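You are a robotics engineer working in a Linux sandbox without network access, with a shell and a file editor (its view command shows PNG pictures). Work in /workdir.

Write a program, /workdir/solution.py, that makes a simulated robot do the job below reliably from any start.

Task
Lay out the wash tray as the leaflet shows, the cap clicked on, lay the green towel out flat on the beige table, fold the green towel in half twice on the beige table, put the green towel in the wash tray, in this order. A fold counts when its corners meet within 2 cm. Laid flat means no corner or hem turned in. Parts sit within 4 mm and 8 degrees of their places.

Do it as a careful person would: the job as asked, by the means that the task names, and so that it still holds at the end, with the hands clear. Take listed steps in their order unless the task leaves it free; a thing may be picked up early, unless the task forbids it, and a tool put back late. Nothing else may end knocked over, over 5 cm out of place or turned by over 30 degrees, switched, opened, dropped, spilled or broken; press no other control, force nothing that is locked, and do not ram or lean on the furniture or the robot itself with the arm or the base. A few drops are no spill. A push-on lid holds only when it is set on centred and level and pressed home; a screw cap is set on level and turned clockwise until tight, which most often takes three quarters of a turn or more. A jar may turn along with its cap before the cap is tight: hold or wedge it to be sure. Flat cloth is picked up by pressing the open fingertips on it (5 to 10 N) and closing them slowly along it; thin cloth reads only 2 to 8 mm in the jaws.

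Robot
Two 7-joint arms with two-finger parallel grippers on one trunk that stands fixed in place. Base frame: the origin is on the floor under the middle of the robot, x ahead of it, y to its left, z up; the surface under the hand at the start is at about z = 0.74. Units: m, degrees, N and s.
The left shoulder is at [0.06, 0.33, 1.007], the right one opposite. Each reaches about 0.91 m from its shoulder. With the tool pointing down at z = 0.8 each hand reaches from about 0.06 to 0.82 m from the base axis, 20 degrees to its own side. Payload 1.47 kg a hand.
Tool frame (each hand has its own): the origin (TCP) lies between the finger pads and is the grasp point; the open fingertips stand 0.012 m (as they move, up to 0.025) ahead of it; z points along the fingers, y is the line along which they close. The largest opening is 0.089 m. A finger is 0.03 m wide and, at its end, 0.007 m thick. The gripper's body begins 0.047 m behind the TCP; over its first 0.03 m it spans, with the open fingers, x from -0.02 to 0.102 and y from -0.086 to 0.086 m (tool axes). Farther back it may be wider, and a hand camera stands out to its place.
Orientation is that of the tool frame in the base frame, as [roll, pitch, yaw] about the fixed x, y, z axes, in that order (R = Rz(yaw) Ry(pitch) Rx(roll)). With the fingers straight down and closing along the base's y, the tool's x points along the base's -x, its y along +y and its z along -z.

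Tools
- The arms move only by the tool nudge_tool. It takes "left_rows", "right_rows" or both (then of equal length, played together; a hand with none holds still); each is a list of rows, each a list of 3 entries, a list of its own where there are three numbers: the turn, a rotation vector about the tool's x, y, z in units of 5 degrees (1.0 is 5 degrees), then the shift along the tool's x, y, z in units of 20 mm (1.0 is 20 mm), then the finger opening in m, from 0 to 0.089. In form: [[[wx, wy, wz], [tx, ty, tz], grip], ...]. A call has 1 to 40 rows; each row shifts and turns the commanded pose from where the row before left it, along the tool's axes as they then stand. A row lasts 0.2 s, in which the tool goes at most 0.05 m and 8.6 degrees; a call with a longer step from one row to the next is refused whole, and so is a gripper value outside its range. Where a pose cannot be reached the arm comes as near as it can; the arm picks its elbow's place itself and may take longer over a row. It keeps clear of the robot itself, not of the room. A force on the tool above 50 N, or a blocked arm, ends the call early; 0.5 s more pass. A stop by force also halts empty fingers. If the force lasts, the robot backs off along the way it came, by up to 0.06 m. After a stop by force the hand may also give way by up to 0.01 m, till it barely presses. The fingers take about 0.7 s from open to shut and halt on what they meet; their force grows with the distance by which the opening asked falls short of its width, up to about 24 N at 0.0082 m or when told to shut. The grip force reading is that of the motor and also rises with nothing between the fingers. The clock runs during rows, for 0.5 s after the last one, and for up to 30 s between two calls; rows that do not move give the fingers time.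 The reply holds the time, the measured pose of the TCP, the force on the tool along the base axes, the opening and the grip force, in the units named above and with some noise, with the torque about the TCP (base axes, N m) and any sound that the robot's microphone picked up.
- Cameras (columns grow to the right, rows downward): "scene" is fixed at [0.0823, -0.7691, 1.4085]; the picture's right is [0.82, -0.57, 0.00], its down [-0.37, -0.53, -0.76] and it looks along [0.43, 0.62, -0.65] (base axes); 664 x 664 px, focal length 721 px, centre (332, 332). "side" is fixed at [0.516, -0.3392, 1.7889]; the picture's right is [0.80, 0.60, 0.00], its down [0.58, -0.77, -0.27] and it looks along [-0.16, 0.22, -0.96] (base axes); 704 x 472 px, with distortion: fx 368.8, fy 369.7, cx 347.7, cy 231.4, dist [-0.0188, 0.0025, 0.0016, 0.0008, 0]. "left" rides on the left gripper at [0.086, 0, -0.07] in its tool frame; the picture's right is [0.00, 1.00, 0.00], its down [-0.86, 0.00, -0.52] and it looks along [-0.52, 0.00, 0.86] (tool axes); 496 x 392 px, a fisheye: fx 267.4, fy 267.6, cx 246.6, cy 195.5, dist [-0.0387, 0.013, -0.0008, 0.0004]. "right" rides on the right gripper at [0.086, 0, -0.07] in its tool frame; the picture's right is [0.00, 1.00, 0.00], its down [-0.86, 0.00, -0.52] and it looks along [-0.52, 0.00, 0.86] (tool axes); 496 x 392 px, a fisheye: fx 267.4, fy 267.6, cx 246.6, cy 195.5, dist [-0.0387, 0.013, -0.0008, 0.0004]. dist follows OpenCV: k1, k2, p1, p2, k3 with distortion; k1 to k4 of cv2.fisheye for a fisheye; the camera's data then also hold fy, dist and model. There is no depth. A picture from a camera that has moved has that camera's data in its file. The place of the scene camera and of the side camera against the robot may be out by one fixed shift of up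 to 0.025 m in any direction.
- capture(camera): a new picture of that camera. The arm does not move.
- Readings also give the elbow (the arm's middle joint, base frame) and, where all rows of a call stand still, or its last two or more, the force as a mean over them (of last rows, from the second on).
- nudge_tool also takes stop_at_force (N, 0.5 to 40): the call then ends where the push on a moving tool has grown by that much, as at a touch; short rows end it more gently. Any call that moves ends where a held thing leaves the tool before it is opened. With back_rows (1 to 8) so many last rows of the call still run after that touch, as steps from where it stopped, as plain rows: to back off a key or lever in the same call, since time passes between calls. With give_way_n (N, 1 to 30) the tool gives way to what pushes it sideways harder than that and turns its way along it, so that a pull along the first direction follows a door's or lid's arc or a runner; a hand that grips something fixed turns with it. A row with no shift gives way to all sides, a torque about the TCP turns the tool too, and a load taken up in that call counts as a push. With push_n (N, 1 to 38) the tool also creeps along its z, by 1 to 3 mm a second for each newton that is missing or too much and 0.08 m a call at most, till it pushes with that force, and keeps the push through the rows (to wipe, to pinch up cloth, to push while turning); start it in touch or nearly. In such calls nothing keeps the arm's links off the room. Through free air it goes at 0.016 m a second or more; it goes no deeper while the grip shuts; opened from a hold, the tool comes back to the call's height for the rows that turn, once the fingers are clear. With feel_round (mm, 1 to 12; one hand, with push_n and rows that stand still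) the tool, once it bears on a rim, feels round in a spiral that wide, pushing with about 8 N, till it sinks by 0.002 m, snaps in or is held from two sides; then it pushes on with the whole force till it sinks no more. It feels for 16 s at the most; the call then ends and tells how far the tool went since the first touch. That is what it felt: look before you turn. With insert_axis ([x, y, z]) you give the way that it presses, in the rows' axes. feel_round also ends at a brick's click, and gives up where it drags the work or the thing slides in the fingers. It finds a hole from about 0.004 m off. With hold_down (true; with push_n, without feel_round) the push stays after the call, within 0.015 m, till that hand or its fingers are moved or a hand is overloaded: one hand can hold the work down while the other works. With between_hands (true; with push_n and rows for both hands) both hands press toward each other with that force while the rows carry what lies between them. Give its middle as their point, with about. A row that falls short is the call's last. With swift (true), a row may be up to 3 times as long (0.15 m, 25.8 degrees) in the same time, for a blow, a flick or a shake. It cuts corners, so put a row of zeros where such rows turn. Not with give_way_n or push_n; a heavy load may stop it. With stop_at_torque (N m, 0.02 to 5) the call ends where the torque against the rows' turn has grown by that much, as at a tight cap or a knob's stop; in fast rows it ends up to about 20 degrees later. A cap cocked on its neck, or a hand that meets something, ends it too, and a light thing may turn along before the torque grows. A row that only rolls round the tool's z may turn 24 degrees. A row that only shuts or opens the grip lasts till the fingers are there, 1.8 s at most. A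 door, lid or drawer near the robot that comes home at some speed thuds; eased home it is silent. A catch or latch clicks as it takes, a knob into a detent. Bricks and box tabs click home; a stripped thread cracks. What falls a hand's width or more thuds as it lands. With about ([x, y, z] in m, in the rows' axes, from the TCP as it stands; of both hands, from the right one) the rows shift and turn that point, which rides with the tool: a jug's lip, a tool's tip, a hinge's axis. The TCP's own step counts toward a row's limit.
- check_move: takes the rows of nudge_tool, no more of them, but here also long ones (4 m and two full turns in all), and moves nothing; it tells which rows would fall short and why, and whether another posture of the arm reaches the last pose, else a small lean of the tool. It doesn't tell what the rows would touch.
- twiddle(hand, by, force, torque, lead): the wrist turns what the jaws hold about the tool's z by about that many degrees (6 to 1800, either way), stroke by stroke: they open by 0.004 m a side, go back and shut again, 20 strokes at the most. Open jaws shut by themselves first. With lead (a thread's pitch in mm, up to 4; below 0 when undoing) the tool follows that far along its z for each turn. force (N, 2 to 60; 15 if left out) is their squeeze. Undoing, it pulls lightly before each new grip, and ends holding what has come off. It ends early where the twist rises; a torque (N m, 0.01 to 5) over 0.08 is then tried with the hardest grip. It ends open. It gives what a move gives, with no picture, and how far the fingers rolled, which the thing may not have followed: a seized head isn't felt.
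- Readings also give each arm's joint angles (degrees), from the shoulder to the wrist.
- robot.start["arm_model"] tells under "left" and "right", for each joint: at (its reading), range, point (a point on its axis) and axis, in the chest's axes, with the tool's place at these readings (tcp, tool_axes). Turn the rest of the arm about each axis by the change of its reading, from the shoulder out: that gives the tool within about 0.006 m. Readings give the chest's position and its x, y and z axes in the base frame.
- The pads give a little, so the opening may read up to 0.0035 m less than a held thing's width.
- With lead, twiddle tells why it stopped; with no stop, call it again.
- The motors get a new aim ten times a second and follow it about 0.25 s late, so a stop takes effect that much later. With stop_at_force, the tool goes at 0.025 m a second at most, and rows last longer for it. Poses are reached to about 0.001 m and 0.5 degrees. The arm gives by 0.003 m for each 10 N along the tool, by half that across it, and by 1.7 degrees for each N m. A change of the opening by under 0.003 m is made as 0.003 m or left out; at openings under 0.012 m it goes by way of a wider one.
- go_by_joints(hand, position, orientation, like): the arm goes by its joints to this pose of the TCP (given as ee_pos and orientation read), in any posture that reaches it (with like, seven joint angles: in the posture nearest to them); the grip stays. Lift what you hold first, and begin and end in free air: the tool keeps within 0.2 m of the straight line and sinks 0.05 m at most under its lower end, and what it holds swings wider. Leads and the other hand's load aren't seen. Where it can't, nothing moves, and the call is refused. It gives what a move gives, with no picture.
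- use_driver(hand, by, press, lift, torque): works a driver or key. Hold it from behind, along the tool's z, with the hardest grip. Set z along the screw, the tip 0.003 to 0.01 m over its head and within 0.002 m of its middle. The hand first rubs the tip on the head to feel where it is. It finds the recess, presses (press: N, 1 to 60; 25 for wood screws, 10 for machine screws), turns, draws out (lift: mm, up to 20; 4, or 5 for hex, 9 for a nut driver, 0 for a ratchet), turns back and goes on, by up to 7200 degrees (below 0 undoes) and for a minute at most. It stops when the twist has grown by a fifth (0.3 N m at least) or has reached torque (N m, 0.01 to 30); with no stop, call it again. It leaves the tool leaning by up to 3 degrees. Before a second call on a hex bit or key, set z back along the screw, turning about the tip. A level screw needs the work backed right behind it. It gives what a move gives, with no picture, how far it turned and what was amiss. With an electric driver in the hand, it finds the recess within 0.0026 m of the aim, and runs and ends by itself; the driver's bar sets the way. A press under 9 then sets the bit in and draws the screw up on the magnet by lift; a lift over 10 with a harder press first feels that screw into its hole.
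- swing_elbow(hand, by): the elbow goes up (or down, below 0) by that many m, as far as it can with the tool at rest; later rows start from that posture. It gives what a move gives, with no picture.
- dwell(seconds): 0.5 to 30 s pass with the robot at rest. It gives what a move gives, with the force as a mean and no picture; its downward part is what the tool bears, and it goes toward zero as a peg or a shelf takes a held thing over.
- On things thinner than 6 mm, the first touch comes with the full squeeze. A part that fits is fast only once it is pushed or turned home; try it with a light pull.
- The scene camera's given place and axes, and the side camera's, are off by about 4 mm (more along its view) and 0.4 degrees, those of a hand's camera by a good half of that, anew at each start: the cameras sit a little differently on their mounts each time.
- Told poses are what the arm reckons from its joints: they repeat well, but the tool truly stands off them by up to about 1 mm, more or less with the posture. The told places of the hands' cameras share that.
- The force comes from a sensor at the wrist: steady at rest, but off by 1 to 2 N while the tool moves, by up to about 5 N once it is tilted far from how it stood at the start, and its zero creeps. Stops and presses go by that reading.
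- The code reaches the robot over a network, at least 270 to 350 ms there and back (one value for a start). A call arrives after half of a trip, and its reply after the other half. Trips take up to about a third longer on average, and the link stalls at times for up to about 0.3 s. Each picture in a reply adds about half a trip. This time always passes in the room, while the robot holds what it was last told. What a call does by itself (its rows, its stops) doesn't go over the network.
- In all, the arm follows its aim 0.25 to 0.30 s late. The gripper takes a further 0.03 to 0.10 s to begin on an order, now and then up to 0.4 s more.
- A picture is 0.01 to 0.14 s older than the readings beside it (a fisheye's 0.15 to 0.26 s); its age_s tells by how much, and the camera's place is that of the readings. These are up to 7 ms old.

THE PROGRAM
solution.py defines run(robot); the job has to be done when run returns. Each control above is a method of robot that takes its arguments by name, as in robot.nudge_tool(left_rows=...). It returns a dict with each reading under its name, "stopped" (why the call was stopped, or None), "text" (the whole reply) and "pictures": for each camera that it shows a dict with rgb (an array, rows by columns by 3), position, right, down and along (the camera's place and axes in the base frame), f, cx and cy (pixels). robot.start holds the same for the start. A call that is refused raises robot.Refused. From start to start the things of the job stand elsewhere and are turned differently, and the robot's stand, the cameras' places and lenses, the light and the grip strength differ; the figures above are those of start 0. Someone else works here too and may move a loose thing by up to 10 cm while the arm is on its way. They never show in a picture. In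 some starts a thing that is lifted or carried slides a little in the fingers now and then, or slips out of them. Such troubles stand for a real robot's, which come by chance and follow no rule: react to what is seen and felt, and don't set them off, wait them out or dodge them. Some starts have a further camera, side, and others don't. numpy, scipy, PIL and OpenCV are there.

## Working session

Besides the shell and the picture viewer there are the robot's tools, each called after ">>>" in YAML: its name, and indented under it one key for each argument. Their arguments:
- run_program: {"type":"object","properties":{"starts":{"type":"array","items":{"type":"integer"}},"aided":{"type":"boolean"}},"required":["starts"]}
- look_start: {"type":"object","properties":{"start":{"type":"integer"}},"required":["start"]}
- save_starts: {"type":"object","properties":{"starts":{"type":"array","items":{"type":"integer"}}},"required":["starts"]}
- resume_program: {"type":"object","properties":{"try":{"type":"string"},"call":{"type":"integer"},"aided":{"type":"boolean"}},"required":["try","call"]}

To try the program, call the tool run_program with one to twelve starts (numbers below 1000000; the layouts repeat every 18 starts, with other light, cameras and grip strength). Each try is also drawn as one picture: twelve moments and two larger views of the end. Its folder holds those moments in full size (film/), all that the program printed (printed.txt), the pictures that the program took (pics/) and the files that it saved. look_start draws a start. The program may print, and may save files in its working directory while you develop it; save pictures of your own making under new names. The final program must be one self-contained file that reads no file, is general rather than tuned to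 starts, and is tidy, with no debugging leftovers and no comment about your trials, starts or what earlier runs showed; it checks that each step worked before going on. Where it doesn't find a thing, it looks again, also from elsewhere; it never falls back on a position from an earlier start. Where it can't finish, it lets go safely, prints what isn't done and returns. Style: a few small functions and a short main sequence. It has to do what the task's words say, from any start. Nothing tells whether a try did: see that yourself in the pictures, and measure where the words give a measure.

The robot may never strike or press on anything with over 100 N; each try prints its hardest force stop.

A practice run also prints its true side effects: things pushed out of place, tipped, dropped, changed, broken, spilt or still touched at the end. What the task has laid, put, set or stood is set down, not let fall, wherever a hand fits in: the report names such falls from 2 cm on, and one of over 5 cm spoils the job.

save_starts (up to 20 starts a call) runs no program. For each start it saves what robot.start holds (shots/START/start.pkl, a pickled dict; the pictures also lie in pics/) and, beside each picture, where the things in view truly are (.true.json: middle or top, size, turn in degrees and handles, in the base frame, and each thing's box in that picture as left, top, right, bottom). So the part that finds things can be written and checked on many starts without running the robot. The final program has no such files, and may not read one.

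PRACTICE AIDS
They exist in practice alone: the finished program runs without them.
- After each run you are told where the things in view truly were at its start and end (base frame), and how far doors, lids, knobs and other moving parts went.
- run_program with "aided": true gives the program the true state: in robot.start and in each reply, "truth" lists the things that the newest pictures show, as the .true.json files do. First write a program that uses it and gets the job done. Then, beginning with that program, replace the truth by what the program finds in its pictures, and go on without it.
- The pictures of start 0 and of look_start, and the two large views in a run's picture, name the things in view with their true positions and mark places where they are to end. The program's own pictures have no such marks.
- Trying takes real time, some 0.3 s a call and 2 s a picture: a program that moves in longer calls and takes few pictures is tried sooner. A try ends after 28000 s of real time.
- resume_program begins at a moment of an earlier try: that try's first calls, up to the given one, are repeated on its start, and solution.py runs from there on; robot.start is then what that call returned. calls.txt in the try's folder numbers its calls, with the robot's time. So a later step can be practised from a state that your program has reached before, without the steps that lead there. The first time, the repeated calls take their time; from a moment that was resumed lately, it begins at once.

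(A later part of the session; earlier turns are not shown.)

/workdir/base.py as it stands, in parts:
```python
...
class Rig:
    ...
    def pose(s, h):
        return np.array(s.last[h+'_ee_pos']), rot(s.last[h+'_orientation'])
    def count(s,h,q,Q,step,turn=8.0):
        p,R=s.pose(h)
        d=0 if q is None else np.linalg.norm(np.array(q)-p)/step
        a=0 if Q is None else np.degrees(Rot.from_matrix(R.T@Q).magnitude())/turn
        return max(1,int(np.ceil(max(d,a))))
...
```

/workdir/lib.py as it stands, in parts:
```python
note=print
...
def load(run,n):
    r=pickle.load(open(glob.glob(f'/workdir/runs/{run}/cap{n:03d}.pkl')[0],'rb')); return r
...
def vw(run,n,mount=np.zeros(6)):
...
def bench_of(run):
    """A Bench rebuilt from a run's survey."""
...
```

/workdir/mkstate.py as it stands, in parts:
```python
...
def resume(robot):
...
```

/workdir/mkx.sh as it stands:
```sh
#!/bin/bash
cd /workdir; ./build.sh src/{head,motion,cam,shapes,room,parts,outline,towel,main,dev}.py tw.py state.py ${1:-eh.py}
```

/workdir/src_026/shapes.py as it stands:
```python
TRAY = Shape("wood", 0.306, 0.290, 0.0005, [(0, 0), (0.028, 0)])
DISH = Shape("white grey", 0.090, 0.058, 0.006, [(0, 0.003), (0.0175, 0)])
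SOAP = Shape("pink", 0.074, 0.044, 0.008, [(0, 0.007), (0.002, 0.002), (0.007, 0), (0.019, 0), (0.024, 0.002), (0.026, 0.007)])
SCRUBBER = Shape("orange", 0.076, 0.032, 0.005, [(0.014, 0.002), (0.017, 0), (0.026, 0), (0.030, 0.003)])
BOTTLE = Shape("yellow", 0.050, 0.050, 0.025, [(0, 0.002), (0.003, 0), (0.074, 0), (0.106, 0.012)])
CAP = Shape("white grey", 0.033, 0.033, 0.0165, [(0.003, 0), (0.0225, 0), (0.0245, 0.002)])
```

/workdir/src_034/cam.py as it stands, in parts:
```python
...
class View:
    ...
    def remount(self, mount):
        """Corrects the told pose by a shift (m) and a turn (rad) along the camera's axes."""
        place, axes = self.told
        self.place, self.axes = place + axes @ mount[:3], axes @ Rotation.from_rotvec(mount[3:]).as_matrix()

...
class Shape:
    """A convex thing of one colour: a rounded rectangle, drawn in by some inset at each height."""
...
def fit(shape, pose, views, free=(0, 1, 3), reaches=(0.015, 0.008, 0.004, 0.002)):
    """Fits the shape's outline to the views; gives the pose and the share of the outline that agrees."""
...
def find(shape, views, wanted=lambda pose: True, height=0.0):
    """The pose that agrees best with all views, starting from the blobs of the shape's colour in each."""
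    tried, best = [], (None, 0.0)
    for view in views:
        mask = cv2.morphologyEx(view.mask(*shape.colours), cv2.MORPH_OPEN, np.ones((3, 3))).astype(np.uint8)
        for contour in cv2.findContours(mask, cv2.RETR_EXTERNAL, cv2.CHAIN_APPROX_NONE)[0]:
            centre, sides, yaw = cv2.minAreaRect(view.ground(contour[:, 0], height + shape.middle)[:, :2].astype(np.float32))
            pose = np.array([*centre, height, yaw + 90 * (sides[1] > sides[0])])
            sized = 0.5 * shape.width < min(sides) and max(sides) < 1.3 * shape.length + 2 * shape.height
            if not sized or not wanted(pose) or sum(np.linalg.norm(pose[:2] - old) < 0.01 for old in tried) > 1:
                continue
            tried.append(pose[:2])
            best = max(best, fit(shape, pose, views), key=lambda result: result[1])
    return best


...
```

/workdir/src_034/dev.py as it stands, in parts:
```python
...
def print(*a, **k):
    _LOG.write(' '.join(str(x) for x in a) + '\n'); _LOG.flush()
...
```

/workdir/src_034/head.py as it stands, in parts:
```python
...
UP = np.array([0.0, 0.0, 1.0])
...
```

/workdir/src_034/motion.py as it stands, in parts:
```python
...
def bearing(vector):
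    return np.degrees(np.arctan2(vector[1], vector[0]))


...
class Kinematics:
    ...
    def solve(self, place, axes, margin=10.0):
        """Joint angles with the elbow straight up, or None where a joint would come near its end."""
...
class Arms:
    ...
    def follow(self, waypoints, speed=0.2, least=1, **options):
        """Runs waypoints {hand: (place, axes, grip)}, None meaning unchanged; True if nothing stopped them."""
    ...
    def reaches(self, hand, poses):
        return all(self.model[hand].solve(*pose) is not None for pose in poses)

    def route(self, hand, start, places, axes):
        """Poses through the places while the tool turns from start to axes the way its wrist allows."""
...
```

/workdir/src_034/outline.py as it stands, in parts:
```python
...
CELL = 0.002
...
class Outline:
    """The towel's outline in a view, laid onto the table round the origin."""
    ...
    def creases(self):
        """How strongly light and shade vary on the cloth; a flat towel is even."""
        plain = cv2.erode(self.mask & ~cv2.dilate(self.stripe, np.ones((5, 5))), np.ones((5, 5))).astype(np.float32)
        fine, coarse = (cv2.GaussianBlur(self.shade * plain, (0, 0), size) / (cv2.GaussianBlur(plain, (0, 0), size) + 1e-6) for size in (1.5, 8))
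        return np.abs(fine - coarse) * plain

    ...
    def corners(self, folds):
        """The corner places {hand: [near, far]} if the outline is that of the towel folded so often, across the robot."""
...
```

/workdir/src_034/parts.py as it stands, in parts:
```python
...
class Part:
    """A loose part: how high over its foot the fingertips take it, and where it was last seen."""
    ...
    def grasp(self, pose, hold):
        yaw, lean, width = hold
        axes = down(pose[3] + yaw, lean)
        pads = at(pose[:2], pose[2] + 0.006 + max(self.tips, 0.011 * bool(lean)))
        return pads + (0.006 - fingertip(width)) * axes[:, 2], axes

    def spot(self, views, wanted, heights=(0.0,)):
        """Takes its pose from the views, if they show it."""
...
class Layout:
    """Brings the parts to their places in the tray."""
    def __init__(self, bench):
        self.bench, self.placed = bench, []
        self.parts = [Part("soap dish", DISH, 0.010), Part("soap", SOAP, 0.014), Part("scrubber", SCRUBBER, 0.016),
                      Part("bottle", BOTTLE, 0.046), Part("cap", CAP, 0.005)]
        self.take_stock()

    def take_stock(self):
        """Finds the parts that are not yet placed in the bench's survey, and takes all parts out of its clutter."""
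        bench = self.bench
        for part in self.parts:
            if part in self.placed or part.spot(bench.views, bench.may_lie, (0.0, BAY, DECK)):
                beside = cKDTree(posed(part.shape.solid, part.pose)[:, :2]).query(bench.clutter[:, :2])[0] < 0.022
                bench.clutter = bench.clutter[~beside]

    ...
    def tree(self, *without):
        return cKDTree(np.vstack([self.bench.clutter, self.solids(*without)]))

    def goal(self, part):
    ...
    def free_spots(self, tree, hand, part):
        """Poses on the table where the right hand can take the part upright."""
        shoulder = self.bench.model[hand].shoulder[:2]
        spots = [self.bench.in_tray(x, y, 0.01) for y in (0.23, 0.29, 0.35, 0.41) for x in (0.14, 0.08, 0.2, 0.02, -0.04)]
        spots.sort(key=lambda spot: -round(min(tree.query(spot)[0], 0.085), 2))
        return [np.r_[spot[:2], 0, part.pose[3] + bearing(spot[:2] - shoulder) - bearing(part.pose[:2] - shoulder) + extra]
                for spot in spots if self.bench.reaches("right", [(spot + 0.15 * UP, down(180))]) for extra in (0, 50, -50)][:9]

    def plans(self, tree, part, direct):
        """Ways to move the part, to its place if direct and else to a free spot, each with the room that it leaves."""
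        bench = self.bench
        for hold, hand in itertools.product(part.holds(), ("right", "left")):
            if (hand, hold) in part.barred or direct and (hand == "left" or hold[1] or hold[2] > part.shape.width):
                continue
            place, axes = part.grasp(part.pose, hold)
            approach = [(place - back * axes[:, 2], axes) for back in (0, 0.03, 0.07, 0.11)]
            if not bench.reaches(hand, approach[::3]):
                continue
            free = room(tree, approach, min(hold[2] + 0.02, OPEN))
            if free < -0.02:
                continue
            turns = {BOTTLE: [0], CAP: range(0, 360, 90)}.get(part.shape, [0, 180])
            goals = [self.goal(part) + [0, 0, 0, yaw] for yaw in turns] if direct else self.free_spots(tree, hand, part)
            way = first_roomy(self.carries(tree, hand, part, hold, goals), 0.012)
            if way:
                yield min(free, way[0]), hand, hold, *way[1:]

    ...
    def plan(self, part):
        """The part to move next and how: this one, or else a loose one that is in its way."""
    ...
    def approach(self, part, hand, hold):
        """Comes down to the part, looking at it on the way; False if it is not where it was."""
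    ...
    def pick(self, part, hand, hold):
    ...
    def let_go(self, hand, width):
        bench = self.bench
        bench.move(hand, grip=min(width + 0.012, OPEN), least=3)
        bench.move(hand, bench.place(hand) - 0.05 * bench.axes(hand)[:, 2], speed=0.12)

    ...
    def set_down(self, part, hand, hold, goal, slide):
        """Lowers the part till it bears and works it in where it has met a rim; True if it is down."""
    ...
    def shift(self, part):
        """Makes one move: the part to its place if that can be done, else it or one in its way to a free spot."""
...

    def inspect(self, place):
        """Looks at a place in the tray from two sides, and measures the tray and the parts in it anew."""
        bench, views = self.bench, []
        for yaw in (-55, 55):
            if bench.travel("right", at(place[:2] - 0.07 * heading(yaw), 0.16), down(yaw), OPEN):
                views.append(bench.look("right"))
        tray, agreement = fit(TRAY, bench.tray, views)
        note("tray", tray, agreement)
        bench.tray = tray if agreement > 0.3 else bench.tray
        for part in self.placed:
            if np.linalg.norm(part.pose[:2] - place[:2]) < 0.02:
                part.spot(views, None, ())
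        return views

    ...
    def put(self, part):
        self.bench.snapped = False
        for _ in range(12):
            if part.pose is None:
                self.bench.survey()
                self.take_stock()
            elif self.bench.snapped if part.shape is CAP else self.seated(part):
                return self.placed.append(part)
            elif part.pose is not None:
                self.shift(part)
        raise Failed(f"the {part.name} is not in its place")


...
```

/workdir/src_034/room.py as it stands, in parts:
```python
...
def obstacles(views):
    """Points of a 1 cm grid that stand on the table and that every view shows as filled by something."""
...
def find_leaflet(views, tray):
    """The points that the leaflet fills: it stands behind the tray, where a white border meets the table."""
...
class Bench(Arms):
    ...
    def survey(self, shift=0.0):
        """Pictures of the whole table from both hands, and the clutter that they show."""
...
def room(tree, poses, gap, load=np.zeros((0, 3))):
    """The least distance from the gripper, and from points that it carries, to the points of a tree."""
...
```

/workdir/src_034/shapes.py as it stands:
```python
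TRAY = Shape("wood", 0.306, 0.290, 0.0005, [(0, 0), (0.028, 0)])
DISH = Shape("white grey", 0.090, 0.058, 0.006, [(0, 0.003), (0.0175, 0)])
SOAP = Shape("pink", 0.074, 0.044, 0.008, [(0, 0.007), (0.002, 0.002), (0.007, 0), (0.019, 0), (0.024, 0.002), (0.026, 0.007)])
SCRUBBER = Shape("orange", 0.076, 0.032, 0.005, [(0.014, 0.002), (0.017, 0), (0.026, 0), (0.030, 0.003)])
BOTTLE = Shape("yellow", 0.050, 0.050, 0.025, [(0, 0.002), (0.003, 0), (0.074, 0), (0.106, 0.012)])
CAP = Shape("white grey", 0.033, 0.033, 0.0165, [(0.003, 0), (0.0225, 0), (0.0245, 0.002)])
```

View /workdir/v/a.png

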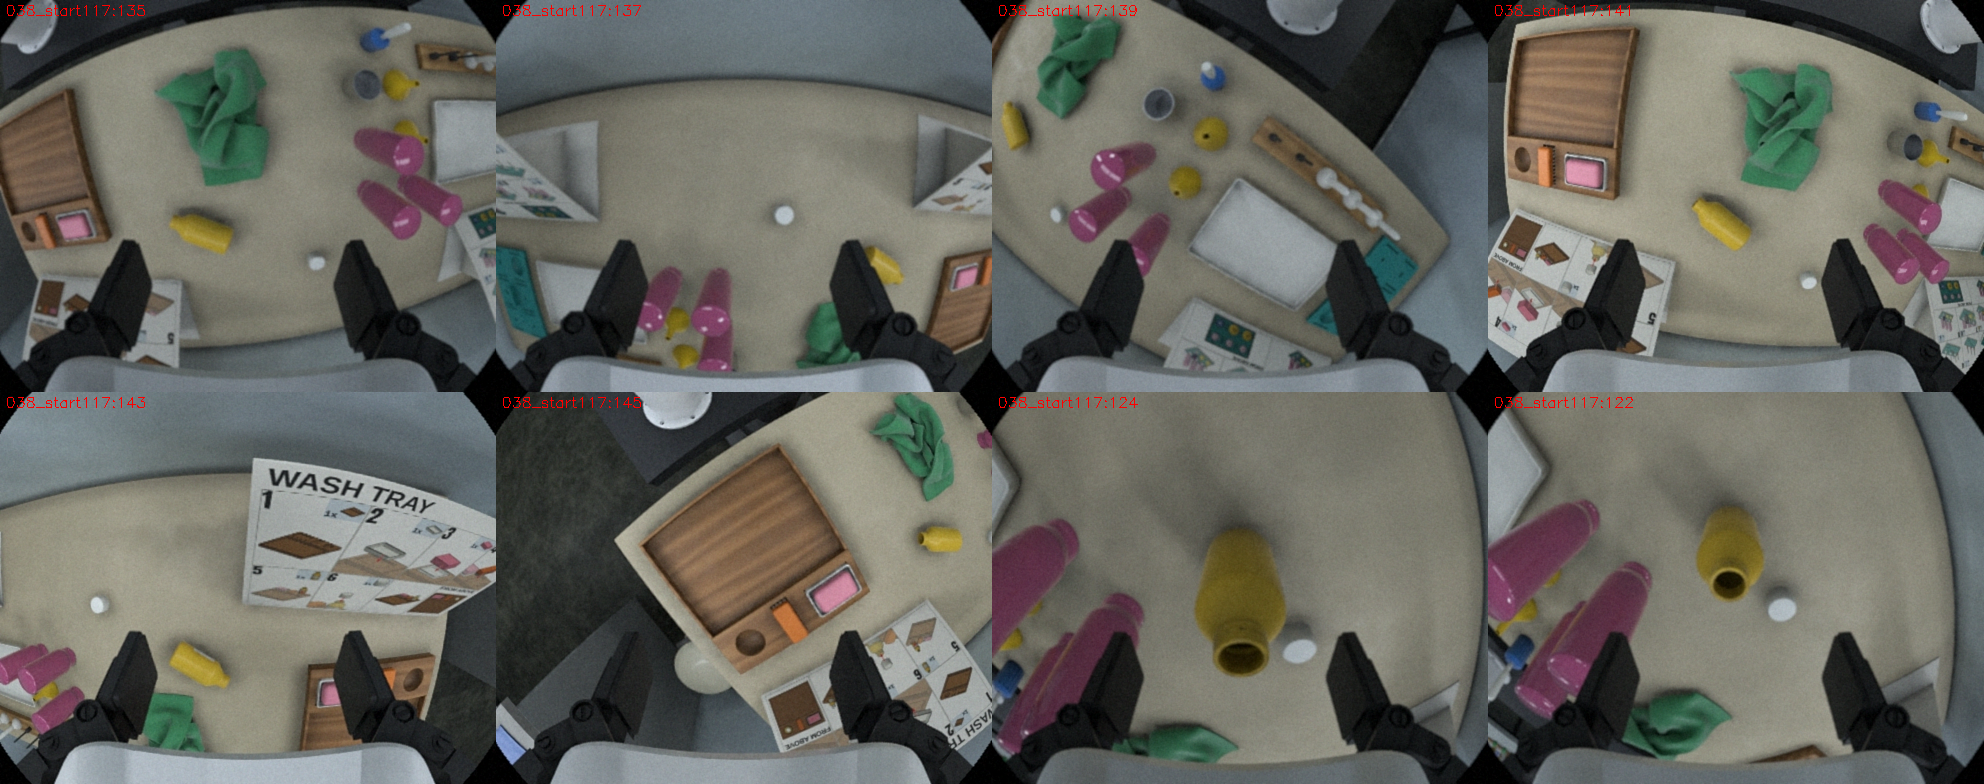

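```bash
cd /workdir && cp -r src src_038 && python3 - <<'E'
def sub(p, pairs):
    s=open(p).read()
    for a,b in pairs:
        assert s.count(a)==1,(p,a,s.count(a))
        s=s.replace(a,b)
    open(p,'w').write(s)
sub('src/shapes.py',[('CAP = Shape("white grey", 0.033, 0.033, 0.0165, [(0.003, 0), (0.0225, 0), (0.0245, 0.002)])\n',
'''CAP = Shape("white grey", 0.033, 0.033, 0.0165, [(0.003, 0), (0.0225, 0), (0.0245, 0.002)])
# the bottle on its side, with its neck toward x
FALLEN = Shape("yellow white", BOTTLE.height, BOTTLE.width, 0.001, [(0, 0), (BOTTLE.width, 0)])
FALLEN.points = BOTTLE.points[:, ::-1] + [-BOTTLE.middle, 0, FALLEN.middle]
''')])
sub('src/cam.py',[('''            best = max(best, fit(shape, pose, views), key=lambda result: result[1])
''','''            for yaw in (0, 180) if shape is FALLEN else (0,):
                best = max(best, fit(shape, pose + [0, 0, 0, yaw], views), key=lambda result: result[1])
''')])
sub('src/parts.py',[
('''    def take_stock(self):
        """Finds the parts that are not yet placed in the bench's survey, and takes all parts out of its clutter."""
        bench = self.bench
        for part in self.parts:
''','''    def take_stock(self, parts):
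        """Finds those parts that are not yet placed in the bench's survey, and takes all of them out of its clutter."""
        bench = self.bench
        for part in parts:
'''),
('''Part("cap", CAP, 0.005)]
        self.take_stock()''','''Part("cap", CAP, 0.005)]
        self.take_stock(self.parts)'''),
('''        shoulder = self.bench.model[hand].shoulder[:2]
''','''        shoulder = self.bench.model[hand].shoulder[:2]
        twist = 0 if part.shape is FALLEN else part.pose[3] - bearing(part.pose[:2] - shoulder)
'''),
('''np.r_[spot[:2], 0, part.pose[3] + bearing(spot[:2] - shoulder) - bearing(part.pose[:2] - shoulder) + extra]''','''np.r_[spot[:2], 0, bearing(spot[:2] - shoulder) + twist + extra]'''),
('''            if (hand, hold) in part.barred or direct and (hand == "left" or hold[1] or hold[2] > part.shape.width):''',
 '''            if (hand, hold) in part.barred or direct and (hand == "left" or hold[1] or hold[2] > part.shape.width or part.shape is FALLEN):'''),
('''    def inspect(self, place):''','''    def tip_up(self, fallen, bottle, hand, lean):
        """Poses that come down on the fallen bottle leaning one way, lift it, and stand it on its foot leaning the other."""
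        place, axes = fallen.grasp(fallen.pose, (180, lean, BOTTLE.width))
        end, turned = bottle.grasp(fallen.pose, (180, lean - 90, BOTTLE.width))
        lifted = place + 0.05 * UP, axes
        return [(place - 0.11 * axes[:, 2], axes), (place, axes), lifted, *self.bench.route(hand, lifted, [end + 0.025 * UP], turned), (end, turned)]

    def stand_up(self, bottle):
        """Stands the bottle up if it lies on its side; where no hand can do that, it is first laid on a free spot."""
        bench, fallen = self.bench, Part("fallen bottle", FALLEN, 0.019)
        self.take_stock([fallen])
        for _ in range(4):
            if fallen.pose is None:
                return
            paths = {(hand, (180, lean, BOTTLE.width)): self.tip_up(fallen, bottle, hand, lean) for lean in (36, 22) for hand in ("right", "left")}
            ways = [way for way, poses in paths.items() if way not in fallen.barred and fallen.pose[2] == 0
                    and bench.reaches(way[0], poses) and room(self.tree(), poses, 0.07) > 0.003]
            note("stand_up", fallen.pose, ways)
            if not ways:
                self.shift(fallen)
            elif self.approach(fallen, *ways[0]) and self.pick(fallen, *ways[0]):
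                hand, (yaw, lean, width) = ways[0]
                if bench.follow([{hand: (*pose, None)} for pose in self.tip_up(fallen, bottle, hand, lean)[2:-1]], speed=0.1):
                    self.set_down(bottle, hand, (yaw, lean - 90, width), fallen.pose, 0.0)
                return self.let_go(hand, width)

    def inspect(self, place):'''),
('''                self.bench.survey()
                self.take_stock()
''','''                self.bench.survey()
                self.take_stock(self.parts)
                if part.pose is None and part.shape is BOTTLE:
                    self.stand_up(part)
'''),
])
E
cat > t35.py <<'E'
exec(open('lib.py').read())
run='038_start117'; b=bench_of(run)
b.views=[vw(run,n) for n in (135,137,139,141,143,145)]
for v in b.views: v.remount(b.mount[v.hand])
b.clutter=obstacles(b.views)
t=time.time(); L=Layout(b); print(time.time()-t)
f=Part('fallen',FALLEN,0.019); L.take_stock([f]); print(f.pose, fit(FALLEN,f.pose+[0,0,0,180],b.views), time.time()-t)
bottle=L.parts[3]; L.placed=L.parts[:3]
p0=f.pose.copy()
for yaw in range(0,360,30):
    f.pose=np.r_[p0[:3],yaw]; r=[]
    for lean in (36,22):
        for hand in ('right','left'):
            P=L.tip_up(f,bottle,hand,lean); r.append((hand[0],lean,b.reaches(hand,P),round(float(room(L.tree(),P,0.07)),3)))
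    print(yaw,r)
f.pose=p0
t=time.time(); pl=L.plan(f); print(time.time()-t)
f.pose=pl[3]
for lean in (36,22):
    for hand in ('right','left'):
        P=L.tip_up(f,bottle,hand,lean); print(hand,lean,b.reaches(hand,P),room(L.tree(),P,0.07))
for p in L.tip_up(f,bottle,'right',36): print(p[0],b.model['right'].solve(*p))
E
python3 t35.py
```

```text
leaflet [ 0.35  0.05  0.   -4.  ] 65.54022
spot soap dish NOT FOUND [(array([0.6297, 0.1567, 0.    , 8.3142]), np.float64(0.19506172839506172)), (None, 0.0), (array([ 0.4951, -0.3052,  0.028 , 99.6192]), np.float64(0.18490566037735848))]
spot soap [ 0.5007 -0.305   0.028  89.5491] 1.0
spot scrubber NOT FOUND [(None, 0.0), (None, 0.0), (array([ 0.5002, -0.3965,  0.028 , -0.2837]), np.float64(0.4230769230769231))]
spot bottle NOT FOUND [(array([ 0.5681, -0.0268,  0.    , 37.0732]), np.float64(0.28879310344827586)), (None, 0.0), (None, 0.0)]
spot cap [  0.6605   0.1481   0.     176.5942] 0.82
1.511591911315918
spot fallen [  0.5526  -0.0517   0.     238.3331] 0.83
[  0.5526  -0.0517   0.     238.3331] (array([  0.554 ,  -0.0497,   0.    , 415.0001]), np.float64(0.50625)) 2.2611684799194336
0 [('r', 36, False, 0.025), ('l', 36, False, 0.025), ('r', 22, True, 0.007), ('l', 22, False, 0.007)]
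30 [('r', 36, False, 0.025), ('l', 36, False, 0.025), ('r', 22, False, 0.03), ('l', 22, True, 0.03)]
60 [('r', 36, False, 0.025), ('l', 36, True, 0.025), ('r', 22, True, 0.032), ('l', 22, True, 0.032)]
90 [('r', 36, True, 0.025), ('l', 36, False, 0.025), ('r', 22, True, 0.032), ('l', 22, False, 0.032)]
120 [('r', 36, True, 0.005), ('l', 36, False, 0.005), ('r', 22, True, -0.038), ('l', 22, False, -0.038)]
150 [('r', 36, True, -0.02), ('l', 36, False, -0.02), ('r', 22, False, -0.05), ('l', 22, False, -0.05)]
180 [('r', 36, False, 0.006), ('l', 36, False, 0.006), ('r', 22, False, 0.02), ('l', 22, False, 0.02)]
210 [('r', 36, False, 0.025), ('l', 36, False, 0.025), ('r', 22, False, 0.032), ('l', 22, False, 0.032)]
240 [('r', 36, False, 0.025), ('l', 36, True, 0.025), ('r', 22, False, 0.032), ('l', 22, True, 0.032)]
270 [('r', 36, True, 0.025), ('l', 36, False, 0.025), ('r', 22, False, -0.001), ('l', 22, False, -0.001)]
300 [('r', 36, True, 0.023), ('l', 36, False, 0.023), ('r', 22, True, 0.006), ('l', 22, False, 0.006)]
330 [('r', 36, True, -0.016), ('l', 36, False, -0.016), ('r', 22, True, -0.017), ('l', 22, False, -0.017)]
plan fallen (np.float64(0.02549272728297559), 'right', (0, 0, 0.05), array([ 0.5348, -0.0996,  0.    , 75.8628])) [ 0.5526 -0.0517  0.7966]
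0.050214529037475586
right 36 True 0.025398077215154212
left 36 False 0.025398077215154212
right 22 True 0.02356179787440904
left 22 False 0.02356179787440904
[ 0.553  -0.0274  0.8674] [ 40.4831  56.027    0.      50.569  -20.4532 103.1464 -34.7301]
[ 0.5372 -0.0901  0.7784] [ 36.2352  48.2639   0.      79.1405 -22.2224  82.4113 -30.732 ]
[ 0.5372 -0.0901  0.8284] [ 36.4611  43.8695   0.      78.2076 -21.9314  87.4226 -32.5688]
[ 0.5367 -0.092   0.8283] [ 34.3887  37.7295   0.      87.0012 -18.863   78.0781 -33.7938]
[ 0.5362 -0.0939  0.8282] [ 32.1592  32.2926   0.      95.0539 -15.3757  68.8445 -36.0781]
[ 0.5357 -0.0957  0.828 ] [ 29.879   27.6531   0.     102.3131 -11.1805  59.9753 -39.532 ]
[ 0.5353 -0.0976  0.8279] [ 27.6188  23.7491   0.     108.9209  -5.7472  51.488  -44.4991]
[ 0.5348 -0.0995  0.8277] [ 25.5027  20.5705   0.     114.8966   1.7112  43.563  -51.5894]
[ 0.5343 -0.1014  0.8276] [ 23.7622  18.2143   0.     119.9252  11.869   36.8876 -61.2985]
[ 0.5339 -0.1032  0.8275] [ 22.4622  16.6202   0.     123.7932  25.3993  32.0938 -74.1652]
[ 0.5334 -0.1051  0.8273] [ 21.1697  15.8099   0.     126.2032  41.4418  30.1497 -89.5683]
[ 0.5329 -0.107   0.8272] [  19.4203   15.5858    0.      127.5089   57.183    31.2017 -105.0929]
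[ 0.5324 -0.1089  0.827 ] [  16.8655   15.9173    0.      128.2933   70.4154   34.9096 -118.8442]
[ 0.532  -0.1108  0.8269] [  13.6369   16.8313    0.      129.0366   80.6306   40.6106 -130.2991]
[ 0.5315 -0.1126  0.8268] [  10.1356   18.4482    0.      129.6988   87.8657   47.5615 -139.3332]
[ 0.5315 -0.1126  0.8018] [  10.1447   22.3083    0.      128.7337   90.515    47.4849 -143.2426]
```

```bash
cd /workdir && sed -i 's/twist = 0 if part.shape is FALLEN/twist = 60 if part.shape is FALLEN/' src/parts.py && grep -l "open('state.py','w')" *.py; tail -12 state.py | cut -c1-250; cat build.sh
```

```text
mkstate.py
BASES = {'026_start91': {'arm_model': {'left': {'at': [39.19,-16.63,-14.49,118.55,-4.22,77.71,-153.8],'range': [[-175.0,175.0],[-116.0,118.0],[-175.0,175.0],[-3.0,181.0],[-175.0,175.0],[-95.0,178.0],[-175.0,175.0]],'point': [[0.06,0.33,0.0],[0.06,0.3

def resume(robot):
    robot = Spy(robot)
    f = np.array(robot.capture(camera='scene')['pictures']['scene']['position'])
    key = min(BASES, key=lambda k: np.linalg.norm(BASES[k]['f'] - f)); base = BASES[key]
    robot.start = dict(robot.dwell(seconds=0.5), arm_model=base['arm_model']); robot.start['chest position'] = base['chest']
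    b = Bench.__new__(Bench); Arms.__init__(b, robot)
    b.mount = {'left': np.zeros(6), 'right': np.array(base['mount'])}; b.beige = {h: np.array(v, np.float32) for h, v in base['beige'].items()}
    b.tray = np.array(base['tray']); b.grip = {h: (b.gap(h) if b.gap(h) > 0.015 else 0.0) for h in SIDE}; b.key = key
    b.clutter = np.zeros((0, 3)); print('tray', b.tray, b.mount['right'] * 1000, key)
    return Towel(b, np.array(base['things']).reshape(-1, 3) / 100)
#!/bin/bash
# build.sh parts... -> solution.py
cd /workdir; cat "$@" > solution.py; python3 -m py_compile solution.py; date
```

```bash
cd /workdir && python3 mkstate.py 026_start91 038_start117 >/dev/null && cat > eh.py <<'E'


def run(robot):
    import traceback
    try:
        b = resume(robot).bench; b.survey(); b.leaflet = find_leaflet(b.views, b.tray)
        L = Layout(b)
        for part in L.parts[:3]: part.pose = L.goal(part); L.placed.append(part)
        L.take_stock(L.parts)
        L.put(L.parts[3])
    except Exception: print(traceback.format_exc())
    print('END real %d' % (time.time() - _T0))
E
./mkx.sh
```

```text
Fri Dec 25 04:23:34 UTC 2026
```

>>> resume_program:
  try: "038_start117"
  call: 132
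  aided: true

```text
start 117: the program ran to its end; ended at 469 s after 103 calls; force stops 0; side effects: none; picture: runs/039_start117/film.png
truly, at the start (base frame, m): white soap dish middle [0.704, -0.003, 0.749], turned -134.0 degrees; pink soap middle [0.568, -0.092, 0.753], turned -21.0 degrees; orange hand scrubber middle [0.559, 0.031, 0.755], turned 121.0 degrees; yellow lotion bottle middle [0.66, 0.244, 0.793], turned -1.0 degrees; white push cap middle [0.661, 0.149, 0.751], turned 12.0 degrees; green towel middle [0.363, 0.024, 0.764], its own corners [[0.367, 0.01, 0.743], [0.303, -0.077, 0.751], [0.331, 0.104, 0.743], [0.48, -0.028, 0.743]], 24% lying open; beige table top [0.547, 0.183, 0.74], turned 90.0 degrees; wash tray top [0.351, -0.39, 0.746], turned 90.0 degrees; pink fridge bottle middle [0.445, 0.26, 0.815], turned 90.0 degrees; pink fridge bottle middle [0.54, 0.26, 0.815], turned 90.0 degrees; pink fridge bottle middle [0.54, 0.35, 0.815], turned 90.0 degrees; steel brush cup middle [0.35, 0.25, 0.77], turned -90.0 degrees; small yellow funnel middle [0.445, 0.35, 0.775], turned 90.0 degrees; small yellow funnel middle [0.35, 0.34, 0.775], turned 90.0 degrees; short bottle brush middle [0.272, 0.295, 0.806], turned -90.0 degrees; wash tray middle [0.395, -0.39, 0.754], turned -90.0 degrees
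truly, at the end (base frame, m): white soap dish middle [0.502, -0.305, 0.769], turned -90.0 degrees; pink soap middle [0.502, -0.305, 0.777], turned -90.0 degrees; orange hand scrubber middle [0.503, -0.398, 0.773], turned 90.0 degrees; yellow lotion bottle middle [0.501, -0.479, 0.801], turned -90.0 degrees; white push cap middle [0.661, 0.149, 0.751], turned 12.0 degrees; green towel middle [0.363, 0.024, 0.764], its own corners [[0.367, 0.01, 0.743], [0.303, -0.077, 0.751], [0.331, 0.104, 0.743], [0.48, -0.028, 0.743]], 24% lying open; beige table top [0.547, 0.183, 0.74], turned 90.0 degrees; wash tray top [0.351, -0.39, 0.746], turned 90.0 degrees; wash tray middle [0.396, -0.39, 0.754], turned -90.0 degrees; pink fridge bottle middle [0.445, 0.26, 0.815], turned 90.0 degrees; black funnel peg middle [0.295, 0.425, 0.795], turned -90.0 degrees; pink fridge bottle middle [0.54, 0.35, 0.815], turned 90.0 degrees; black funnel peg middle [0.295, 0.48, 0.795], turned -90.0 degrees; small yellow funnel middle [0.35, 0.34, 0.775], turned 90.0 degrees; wash tray leaflet middle [0.743, -0.34, 0.873], turned -95.0 degrees; short bottle brush middle [0.272, 0.295, 0.806], turned -90.0 degrees
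```

```bash
cd /workdir && grep -v "^  #.*capture" runs/039_start117/log.txt | cut -c1-200 | sed -n '/stand_up/,$p' | grep -vE "go_by" | head -70
```

```text
stand_up [  0.5525  -0.0519   0.     238.5462] [('left', (180, 36, 0.05)), ('left', (180, 22, 0.05))]
  #29 330.6 (3.0) nudge  l [0.5137, -0.1152, 0.8658] F[-0.5, -0.2, 0.1] g88.3/0 q[56, 52, 0, 59, -31, 86, -58] 
spot fallen bottle [  0.5551  -0.0511   0.     236.8393] 0.79
  #31 332.6 (1.3) nudge  l [0.5341, -0.0838, 0.8189] F[-0.7, -0.4, -0.3] g88.3/0 q[52, 51, 0, 69, -35, 76, -56] 
spot fallen bottle [  0.5535  -0.0508   0.     239.2157] 0.61
  #33 334.5 (1.3) nudge  l [0.5394, -0.0747, 0.8028] F[-0.3, -0.2, 0.2] g69.8/0 q[51, 52, 0, 70, -35, 75, -54] 
  #34 336.6 (1.6) nudge {'stop_at_force': 5} l [0.5483, -0.0592, 0.778] F[-0.6, -0.4, 0.2] g69.8/0 q[49, 53, 0, 72, -35, 71, -54] 
  #35 338.0 (1.2) nudge  l [0.5482, -0.0592, 0.7781] F[-0.58, -0.09, 0.06] g53.6/0 q[49, 53, 0, 72, -35, 71, -54] 
  #36 340.0 (2.1) nudge  l [0.5482, -0.0593, 0.7782] F[-0.61, -0.14, 0.09] g49.3/27 q[49, 53, 0, 72, -35, 71, -54] 
  #37 343.9 (5.4) nudge  l [0.5598, -0.0402, 0.829] F[0.9, 0.7, 0.2] g49.3/27 q[-7, 54, 39, 83, 25, 61, -114] 
     TRUE yellow lotion bottle [0.553, -0.052, 0.819] -10.0 1
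  #38 346.2 (3.1) nudge {'stop_at_force': 4} l [0.5611, -0.0387, 0.8031] F[0.8, 1.2, 0.6] g49.3/27 q[-6, 57, 38, 82, 24, 60, -115] STOP
     TRUE yellow lotion bottle [0.554, -0.05, 0.793] -10.0 0
down [0.0007 0.0005 0.0013] 0.0
  #39 347.9 (3.0) nudge  l [0.5613, -0.0386, 0.8029] F[0.93, 0.83, -0.04] g62.3/0 q[-6, 58, 38, 82, 24, 61, -115] 
  #40 349.3 (1.5) nudge  l [0.5811, -0.0043, 0.8321] F[1.0, 0.2, 0.2] g62.3/0 q[-9, 56, 37, 78, 23, 67, -114] 
  #41 351.0 (1.4) nudge  l [0.5809, -0.0041, 1.0099] F[0.8, 0.7, -0.6] g62.3/0 q[-10, 44, 42, 70, 25, 82, -102] 
  #43 354.6 (1.4) nudge  l [0.4299, 0.0502, 1.0902] F[0.0, 0.1, -0.1] g88.7/0 q[32, 7, 1, 86, 4, 97, -155] 
spot bottle [   0.5529   -0.051     0.     -105.    ] 0.65
spot cap [  0.6606   0.1485   0.     176.6968] 0.87
plan bottle (np.float64(0.03003852948207102), 'right', (0, 0, 0.05), array([  0.5003,  -0.4803,   0.008 , 179.7951])) [ 0.5529 -0.051   0.8886]
  #56 384.7 (1.1) nudge  r [0.5534, -0.0515, 0.9197] F[-0.4, 0.6, 0.6] g88.7/0 q[29, 20, 0, 98, 0, 61, -45] 
spot bottle [   0.555    -0.0495    0.     -105.    ] 0.71
  #58 386.6 (1.8) nudge  r [0.5546, -0.0498, 0.8574] F[0.2, 0.4, 0.1] g88.7/0 q[29, 25, 0, 101, 0, 53, -45] 
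spot bottle [   0.5557   -0.0503    0.     -105.    ] 0.59
  #60 388.5 (1.5) nudge  r [0.5556, -0.0496, 0.8384] F[-0.4, 0.4, -0.2] g69.8/0 q[29, 27, 0, 102, 0, 50, -45] 
  #61 390.5 (1.6) nudge {'stop_at_force': 5} r [0.5548, -0.0501, 0.8088] F[-0.4, 0.4, -0.1] g69.8/0 q[29, 29, 0, 104, 0, 46, -45] 
  #62 392.2 (1.3) nudge  r [0.5549, -0.0501, 0.8091] F[-0.4, 0.38, -0.09] g53.6/0 q[29, 29, 0, 104, 0, 46, -45] 
  #63 394.0 (2.5) nudge  r [0.5549, -0.0501, 0.8092] F[-0.41, 0.37, -0.01] g49.6/27 q[29, 29, 0, 104, 0, 46, -45] 
     TRUE yellow lotion bottle [0.555, -0.05, 0.793] -10.0 0
inhand [   0.5549   -0.0501    0.0006 -104.8003] [ 0.      0.     -0.0031  0.    ] 0.35
  #65 400.9 (9.1) nudge  r [0.4998, -0.4802, 0.8876] F[-0.5, 0.5, -0.1] g48.7/24 q[3, 5, -22, 125, 2, 50, -20] 
     TRUE yellow lotion bottle [0.5, -0.48, 0.872] -79.0 0
inhand [  0.4998  -0.4802   0.079  179.6   ] [ 0.      0.     -0.0018  0.    ] 0.39
  #67 402.9 (2.3) nudge  r [0.501, -0.4807, 0.8454] F[-0.3, 0.4, -0.5] g48.7/25 q[2, 9, -22, 127, 5, 43, -22] 
     TRUE yellow lotion bottle [0.501, -0.48, 0.829] -79.0 0
  #68 406.2 (4.7) nudge {'stop_at_force': 4} r [0.5004, -0.4804, 0.8172] F[-0.8, 0.5, 0.3] g48.7/24 q[5, 13, -24, 128, 8, 39, -25] STOP
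     TRUE yellow lotion bottle [0.501, -0.481, 0.801] -78.0 0
down [ 0.0001 -0.0001  0.0006] 0.0
  #69 407.9 (2.9) nudge  r [0.4995, -0.4803, 0.8172] F[-0.56, 0.43, -0.09] g62.0/0 q[5, 13, -24, 128, 8, 39, -25] 
     TRUE yellow lotion bottle [0.5, -0.481, 0.801] -78.0 0
  #70 409.3 (1.2) nudge  r [0.4996, -0.4805, 0.8672] F[-0.4, 0.5, -0.1] g62.0/0 q[6, 7, -25, 126, 4, 46, -22] 
  #71 410.8 (1.2) nudge  r [0.4992, -0.4803, 1.0089] F[-0.6, 0.7, -1.0] g62.0/0 q[7, -2, -25, 113, -1, 69, -17] 
  #73 415.7 (1.3) nudge  r [0.4602, -0.4239, 0.9004] F[-0.6, 0.4, -0.5] g88.7/0 q[-10, -6, -2, 135, 0, 50, -137] 
  #75 417.8 (1.3) nudge  r [0.4599, -0.4237, 1.0095] F[-0.5, 0.3, -0.2] g88.7/0 q[-10, -12, -2, 123, 0, 69, -137] 
  #77 424.9 (1.2) nudge  r [0.4602, -0.5372, 0.9001] F[-0.4, 0.2, -0.1] g88.7/0 q[-29, 1, 2, 127, 0, 51, 98] 
tray [ 0.3951 -0.3888  0.     -0.0641] 0.8682170542635659
spot bottle [   0.4988   -0.4803    0.008  -169.    ] 0.68
seated bottle 0.001887092986869036 11.064144400503551 -0.00029318568893277244
plan bottle (np.float64(0.01405813006555649), 'right', (0, 0, 0.05), array([  0.5005,  -0.4794,   0.008 , 179.9359])) [ 0.4988 -0.4803  0.8526]
  #79 427.0 (1.6) nudge  r [0.4601, -0.5374, 1.009] F[-0.4, 0.3, -0.5] g88.7/0 q[-29, -5, 1, 115, 0, 69, 98] 
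  #81 431.9 (1.9) nudge  r [0.499, -0.4803, 0.9275] F[-0.2, 0.6, 0.3] g88.7/0 q[-19, 1, 0, 122, 0, 56, -29] 
spot bottle [   0.4997   -0.4813    0.008  -169.    ] 0.93
  #83 433.8 (1.2) nudge  r [0.4996, -0.4809, 0.8667] F[-0.5, 1.1, 0.7] g88.7/0 q[-19, 6, 0, 126, 0, 46, -29] 
spot bottle [   0.4996   -0.4817    0.008  -169.    ] 0.78
  #85 435.6 (1.1) nudge  r [0.4993, -0.4817, 0.8455] F[-0.4, 0.6, 0.3] g69.8/0 q[-19, 8, 0, 127, 0, 43, -30] 
  #86 437.6 (1.6) nudge {'stop_at_force': 5} r [0.4998, -0.4816, 0.8172] F[-0.7, 0.7, -0.4] g69.8/0 q[-19, 12, 0, 128, 0, 39, -29] 
  #87 439.3 (1.3) nudge  r [0.4997, -0.4816, 0.817] F[-0.44, 0.67, -0.24] g53.6/0 q[-19, 12, 0, 128, 0, 39, -29] 
  #88 441.1 (2.1) nudge  r [0.4998, -0.4815, 0.8172] F[-0.49, 0.75, -0.11] g49.9/28 q[-19, 12, 0, 128, 0, 39, -29] 
     TRUE yellow lotion bottle [0.5, -0.482, 0.801] -79.0 1
inhand [   0.4998   -0.4815    0.0086 -169.0005] [ 0.      0.     -0.0044  0.    ] 0.32
  #90 445.4 (6.9) nudge  r [0.4998, -0.4795, 0.8523] F[-0.3, 0.5, -0.4] g49.9/27 q[-18, 8, 0, 127, 0, 44, -18] 
     TRUE orange hand scrubber [0.503, -0.399, 0.773] 90.0 0
     TRUE yellow lotion bottle [0.501, -0.48, 0.836] -90.0 0
inhand [  0.4998  -0.4795   0.0437 179.8   ] [ 0.      0.     -0.0035  0.    ] 0.43
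  #92 447.0 (1.6) nudge  r [0.5004, -0.4799, 0.8447] F[-0.5, 0.6, -0.5] g49.9/28 q[-18, 9, 0, 127, 0, 43, -18] 
     TRUE yellow lotion bottle [0.501, -0.48, 0.829] -90.0 1
  #93 450.2 (4.1) nudge {'stop_at_force': 4} r [0.5006, -0.4795, 0.8172] F[-0.5, 0.3, 0.2] g49.9/27 q[-18, 12, 0, 128, 0, 38, -18] STOP
     TRUE orange hand scrubber [0.503, -0.398, 0.773] 90.0 0
     TRUE yellow lotion bottle [0.501, -0.479, 0.801] -90.0 0
```

```bash
cd /workdir && cat > t36.py <<'E'
import pickle
from multiprocessing import Pool
exec(open('lib.py').read())
note=lambda *a:None
def one(a):
    run,cap,mode,P,origin,mount,drift=a
    o=Outline(vw(run,cap,mount),origin); C=o.corners(mode)
    if not C: return (mode,run,cap,-1,[0,0])
    cr=o.creases(); dist=ndimage.distance_transform_edt(o.mask)*CELL
    if mode==1:
        idx=np.argsort(P[:,1]); e=max(np.linalg.norm(P[idx[0]]-P[idx[1]]),np.linalg.norm(P[idx[2]]-P[idx[3]]))
    else: e=np.linalg.norm(P[:,None]-P,axis=2).max()
    return mode,run,cap,int(e),[round(float(cr[dist>d].max()),2) for d in (0.02,0.026)]
if __name__=='__main__':
    R=Pool(6).map(one,pickle.load(open('folds.pkl','rb')))
    for mode in (1,2):
        Q=[r for r in R if r[0]==mode]; print(mode,len(Q),'rejected',[r[1:3] for r in Q if r[3]<0])
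        for r in sorted(Q,key=lambda r:-r[4][0])[:10]: print(*r)
        print('worst'); 
        for r in sorted(Q,key=lambda r:-r[3])[:10]: print(*r)
E
python3 t36.py
```

```text
1 61 rejected [('026_start87', 274), ('034_start98', 330), ('034_start98', 347), ('038_start109', 316)]
1 026_start87 300 18 [0.23, 0.23]
1 026_start86 341 72 [0.22, 0.22]
1 038_start118 335 61 [0.15, 0.15]
1 026_start93 295 15 [0.14, 0.13]
1 026_start94 301 12 [0.14, 0.13]
1 026_start88 279 20 [0.12, 0.12]
1 034_start98 371 15 [0.1, 0.06]
1 038_start114 471 13 [0.1, 0.09]
1 022_start29 507 13 [0.09, 0.05]
1 026_start85 374 13 [0.09, 0.07]
worst
1 026_start86 341 72 [0.22, 0.22]
1 038_start118 335 61 [0.15, 0.15]
1 038_start113 356 28 [0.04, 0.04]
1 025_start80 337 25 [0.05, 0.05]
1 025_start79 337 23 [0.06, 0.06]
1 022_start38 360 21 [0.04, 0.04]
1 034_start99 342 21 [0.07, 0.07]
1 023_start46 409 20 [0.06, 0.05]
1 026_start88 279 20 [0.12, 0.12]
1 024_start58 303 19 [0.04, 0.04]
2 56 rejected [('025_start80', 352), ('026_start87', 316)]
2 026_start95 368 18 [0.1, 0.1]
2 038_start108 396 22 [0.08, 0.06]
2 022_start44 553 15 [0.07, 0.05]
2 026_start85 390 11 [0.07, 0.06]
2 026_start91 338 20 [0.07, 0.07]
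2 034_start100 395 17 [0.07, 0.06]
2 038_start116 364 15 [0.07, 0.07]
2 038_start122 320 24 [0.07, 0.07]
2 024_start50 296 14 [0.06, 0.06]
2 024_start58 318 19 [0.06, 0.06]
worst
2 026_start86 357 74 [0.04, 0.04]
2 038_start118 351 69 [0.05, 0.05]
2 038_start113 372 29 [0.04, 0.03]
2 023_start39 363 28 [0.05, 0.05]
2 025_start79 352 28 [0.05, 0.05]
2 023_start46 424 26 [0.05, 0.05]
2 038_start122 320 24 [0.07, 0.07]
2 026_start92 315 22 [0.05, 0.04]
2 038_start108 396 22 [0.08, 0.06]
2 034_start101 363 21 [0.05, 0.05]
```

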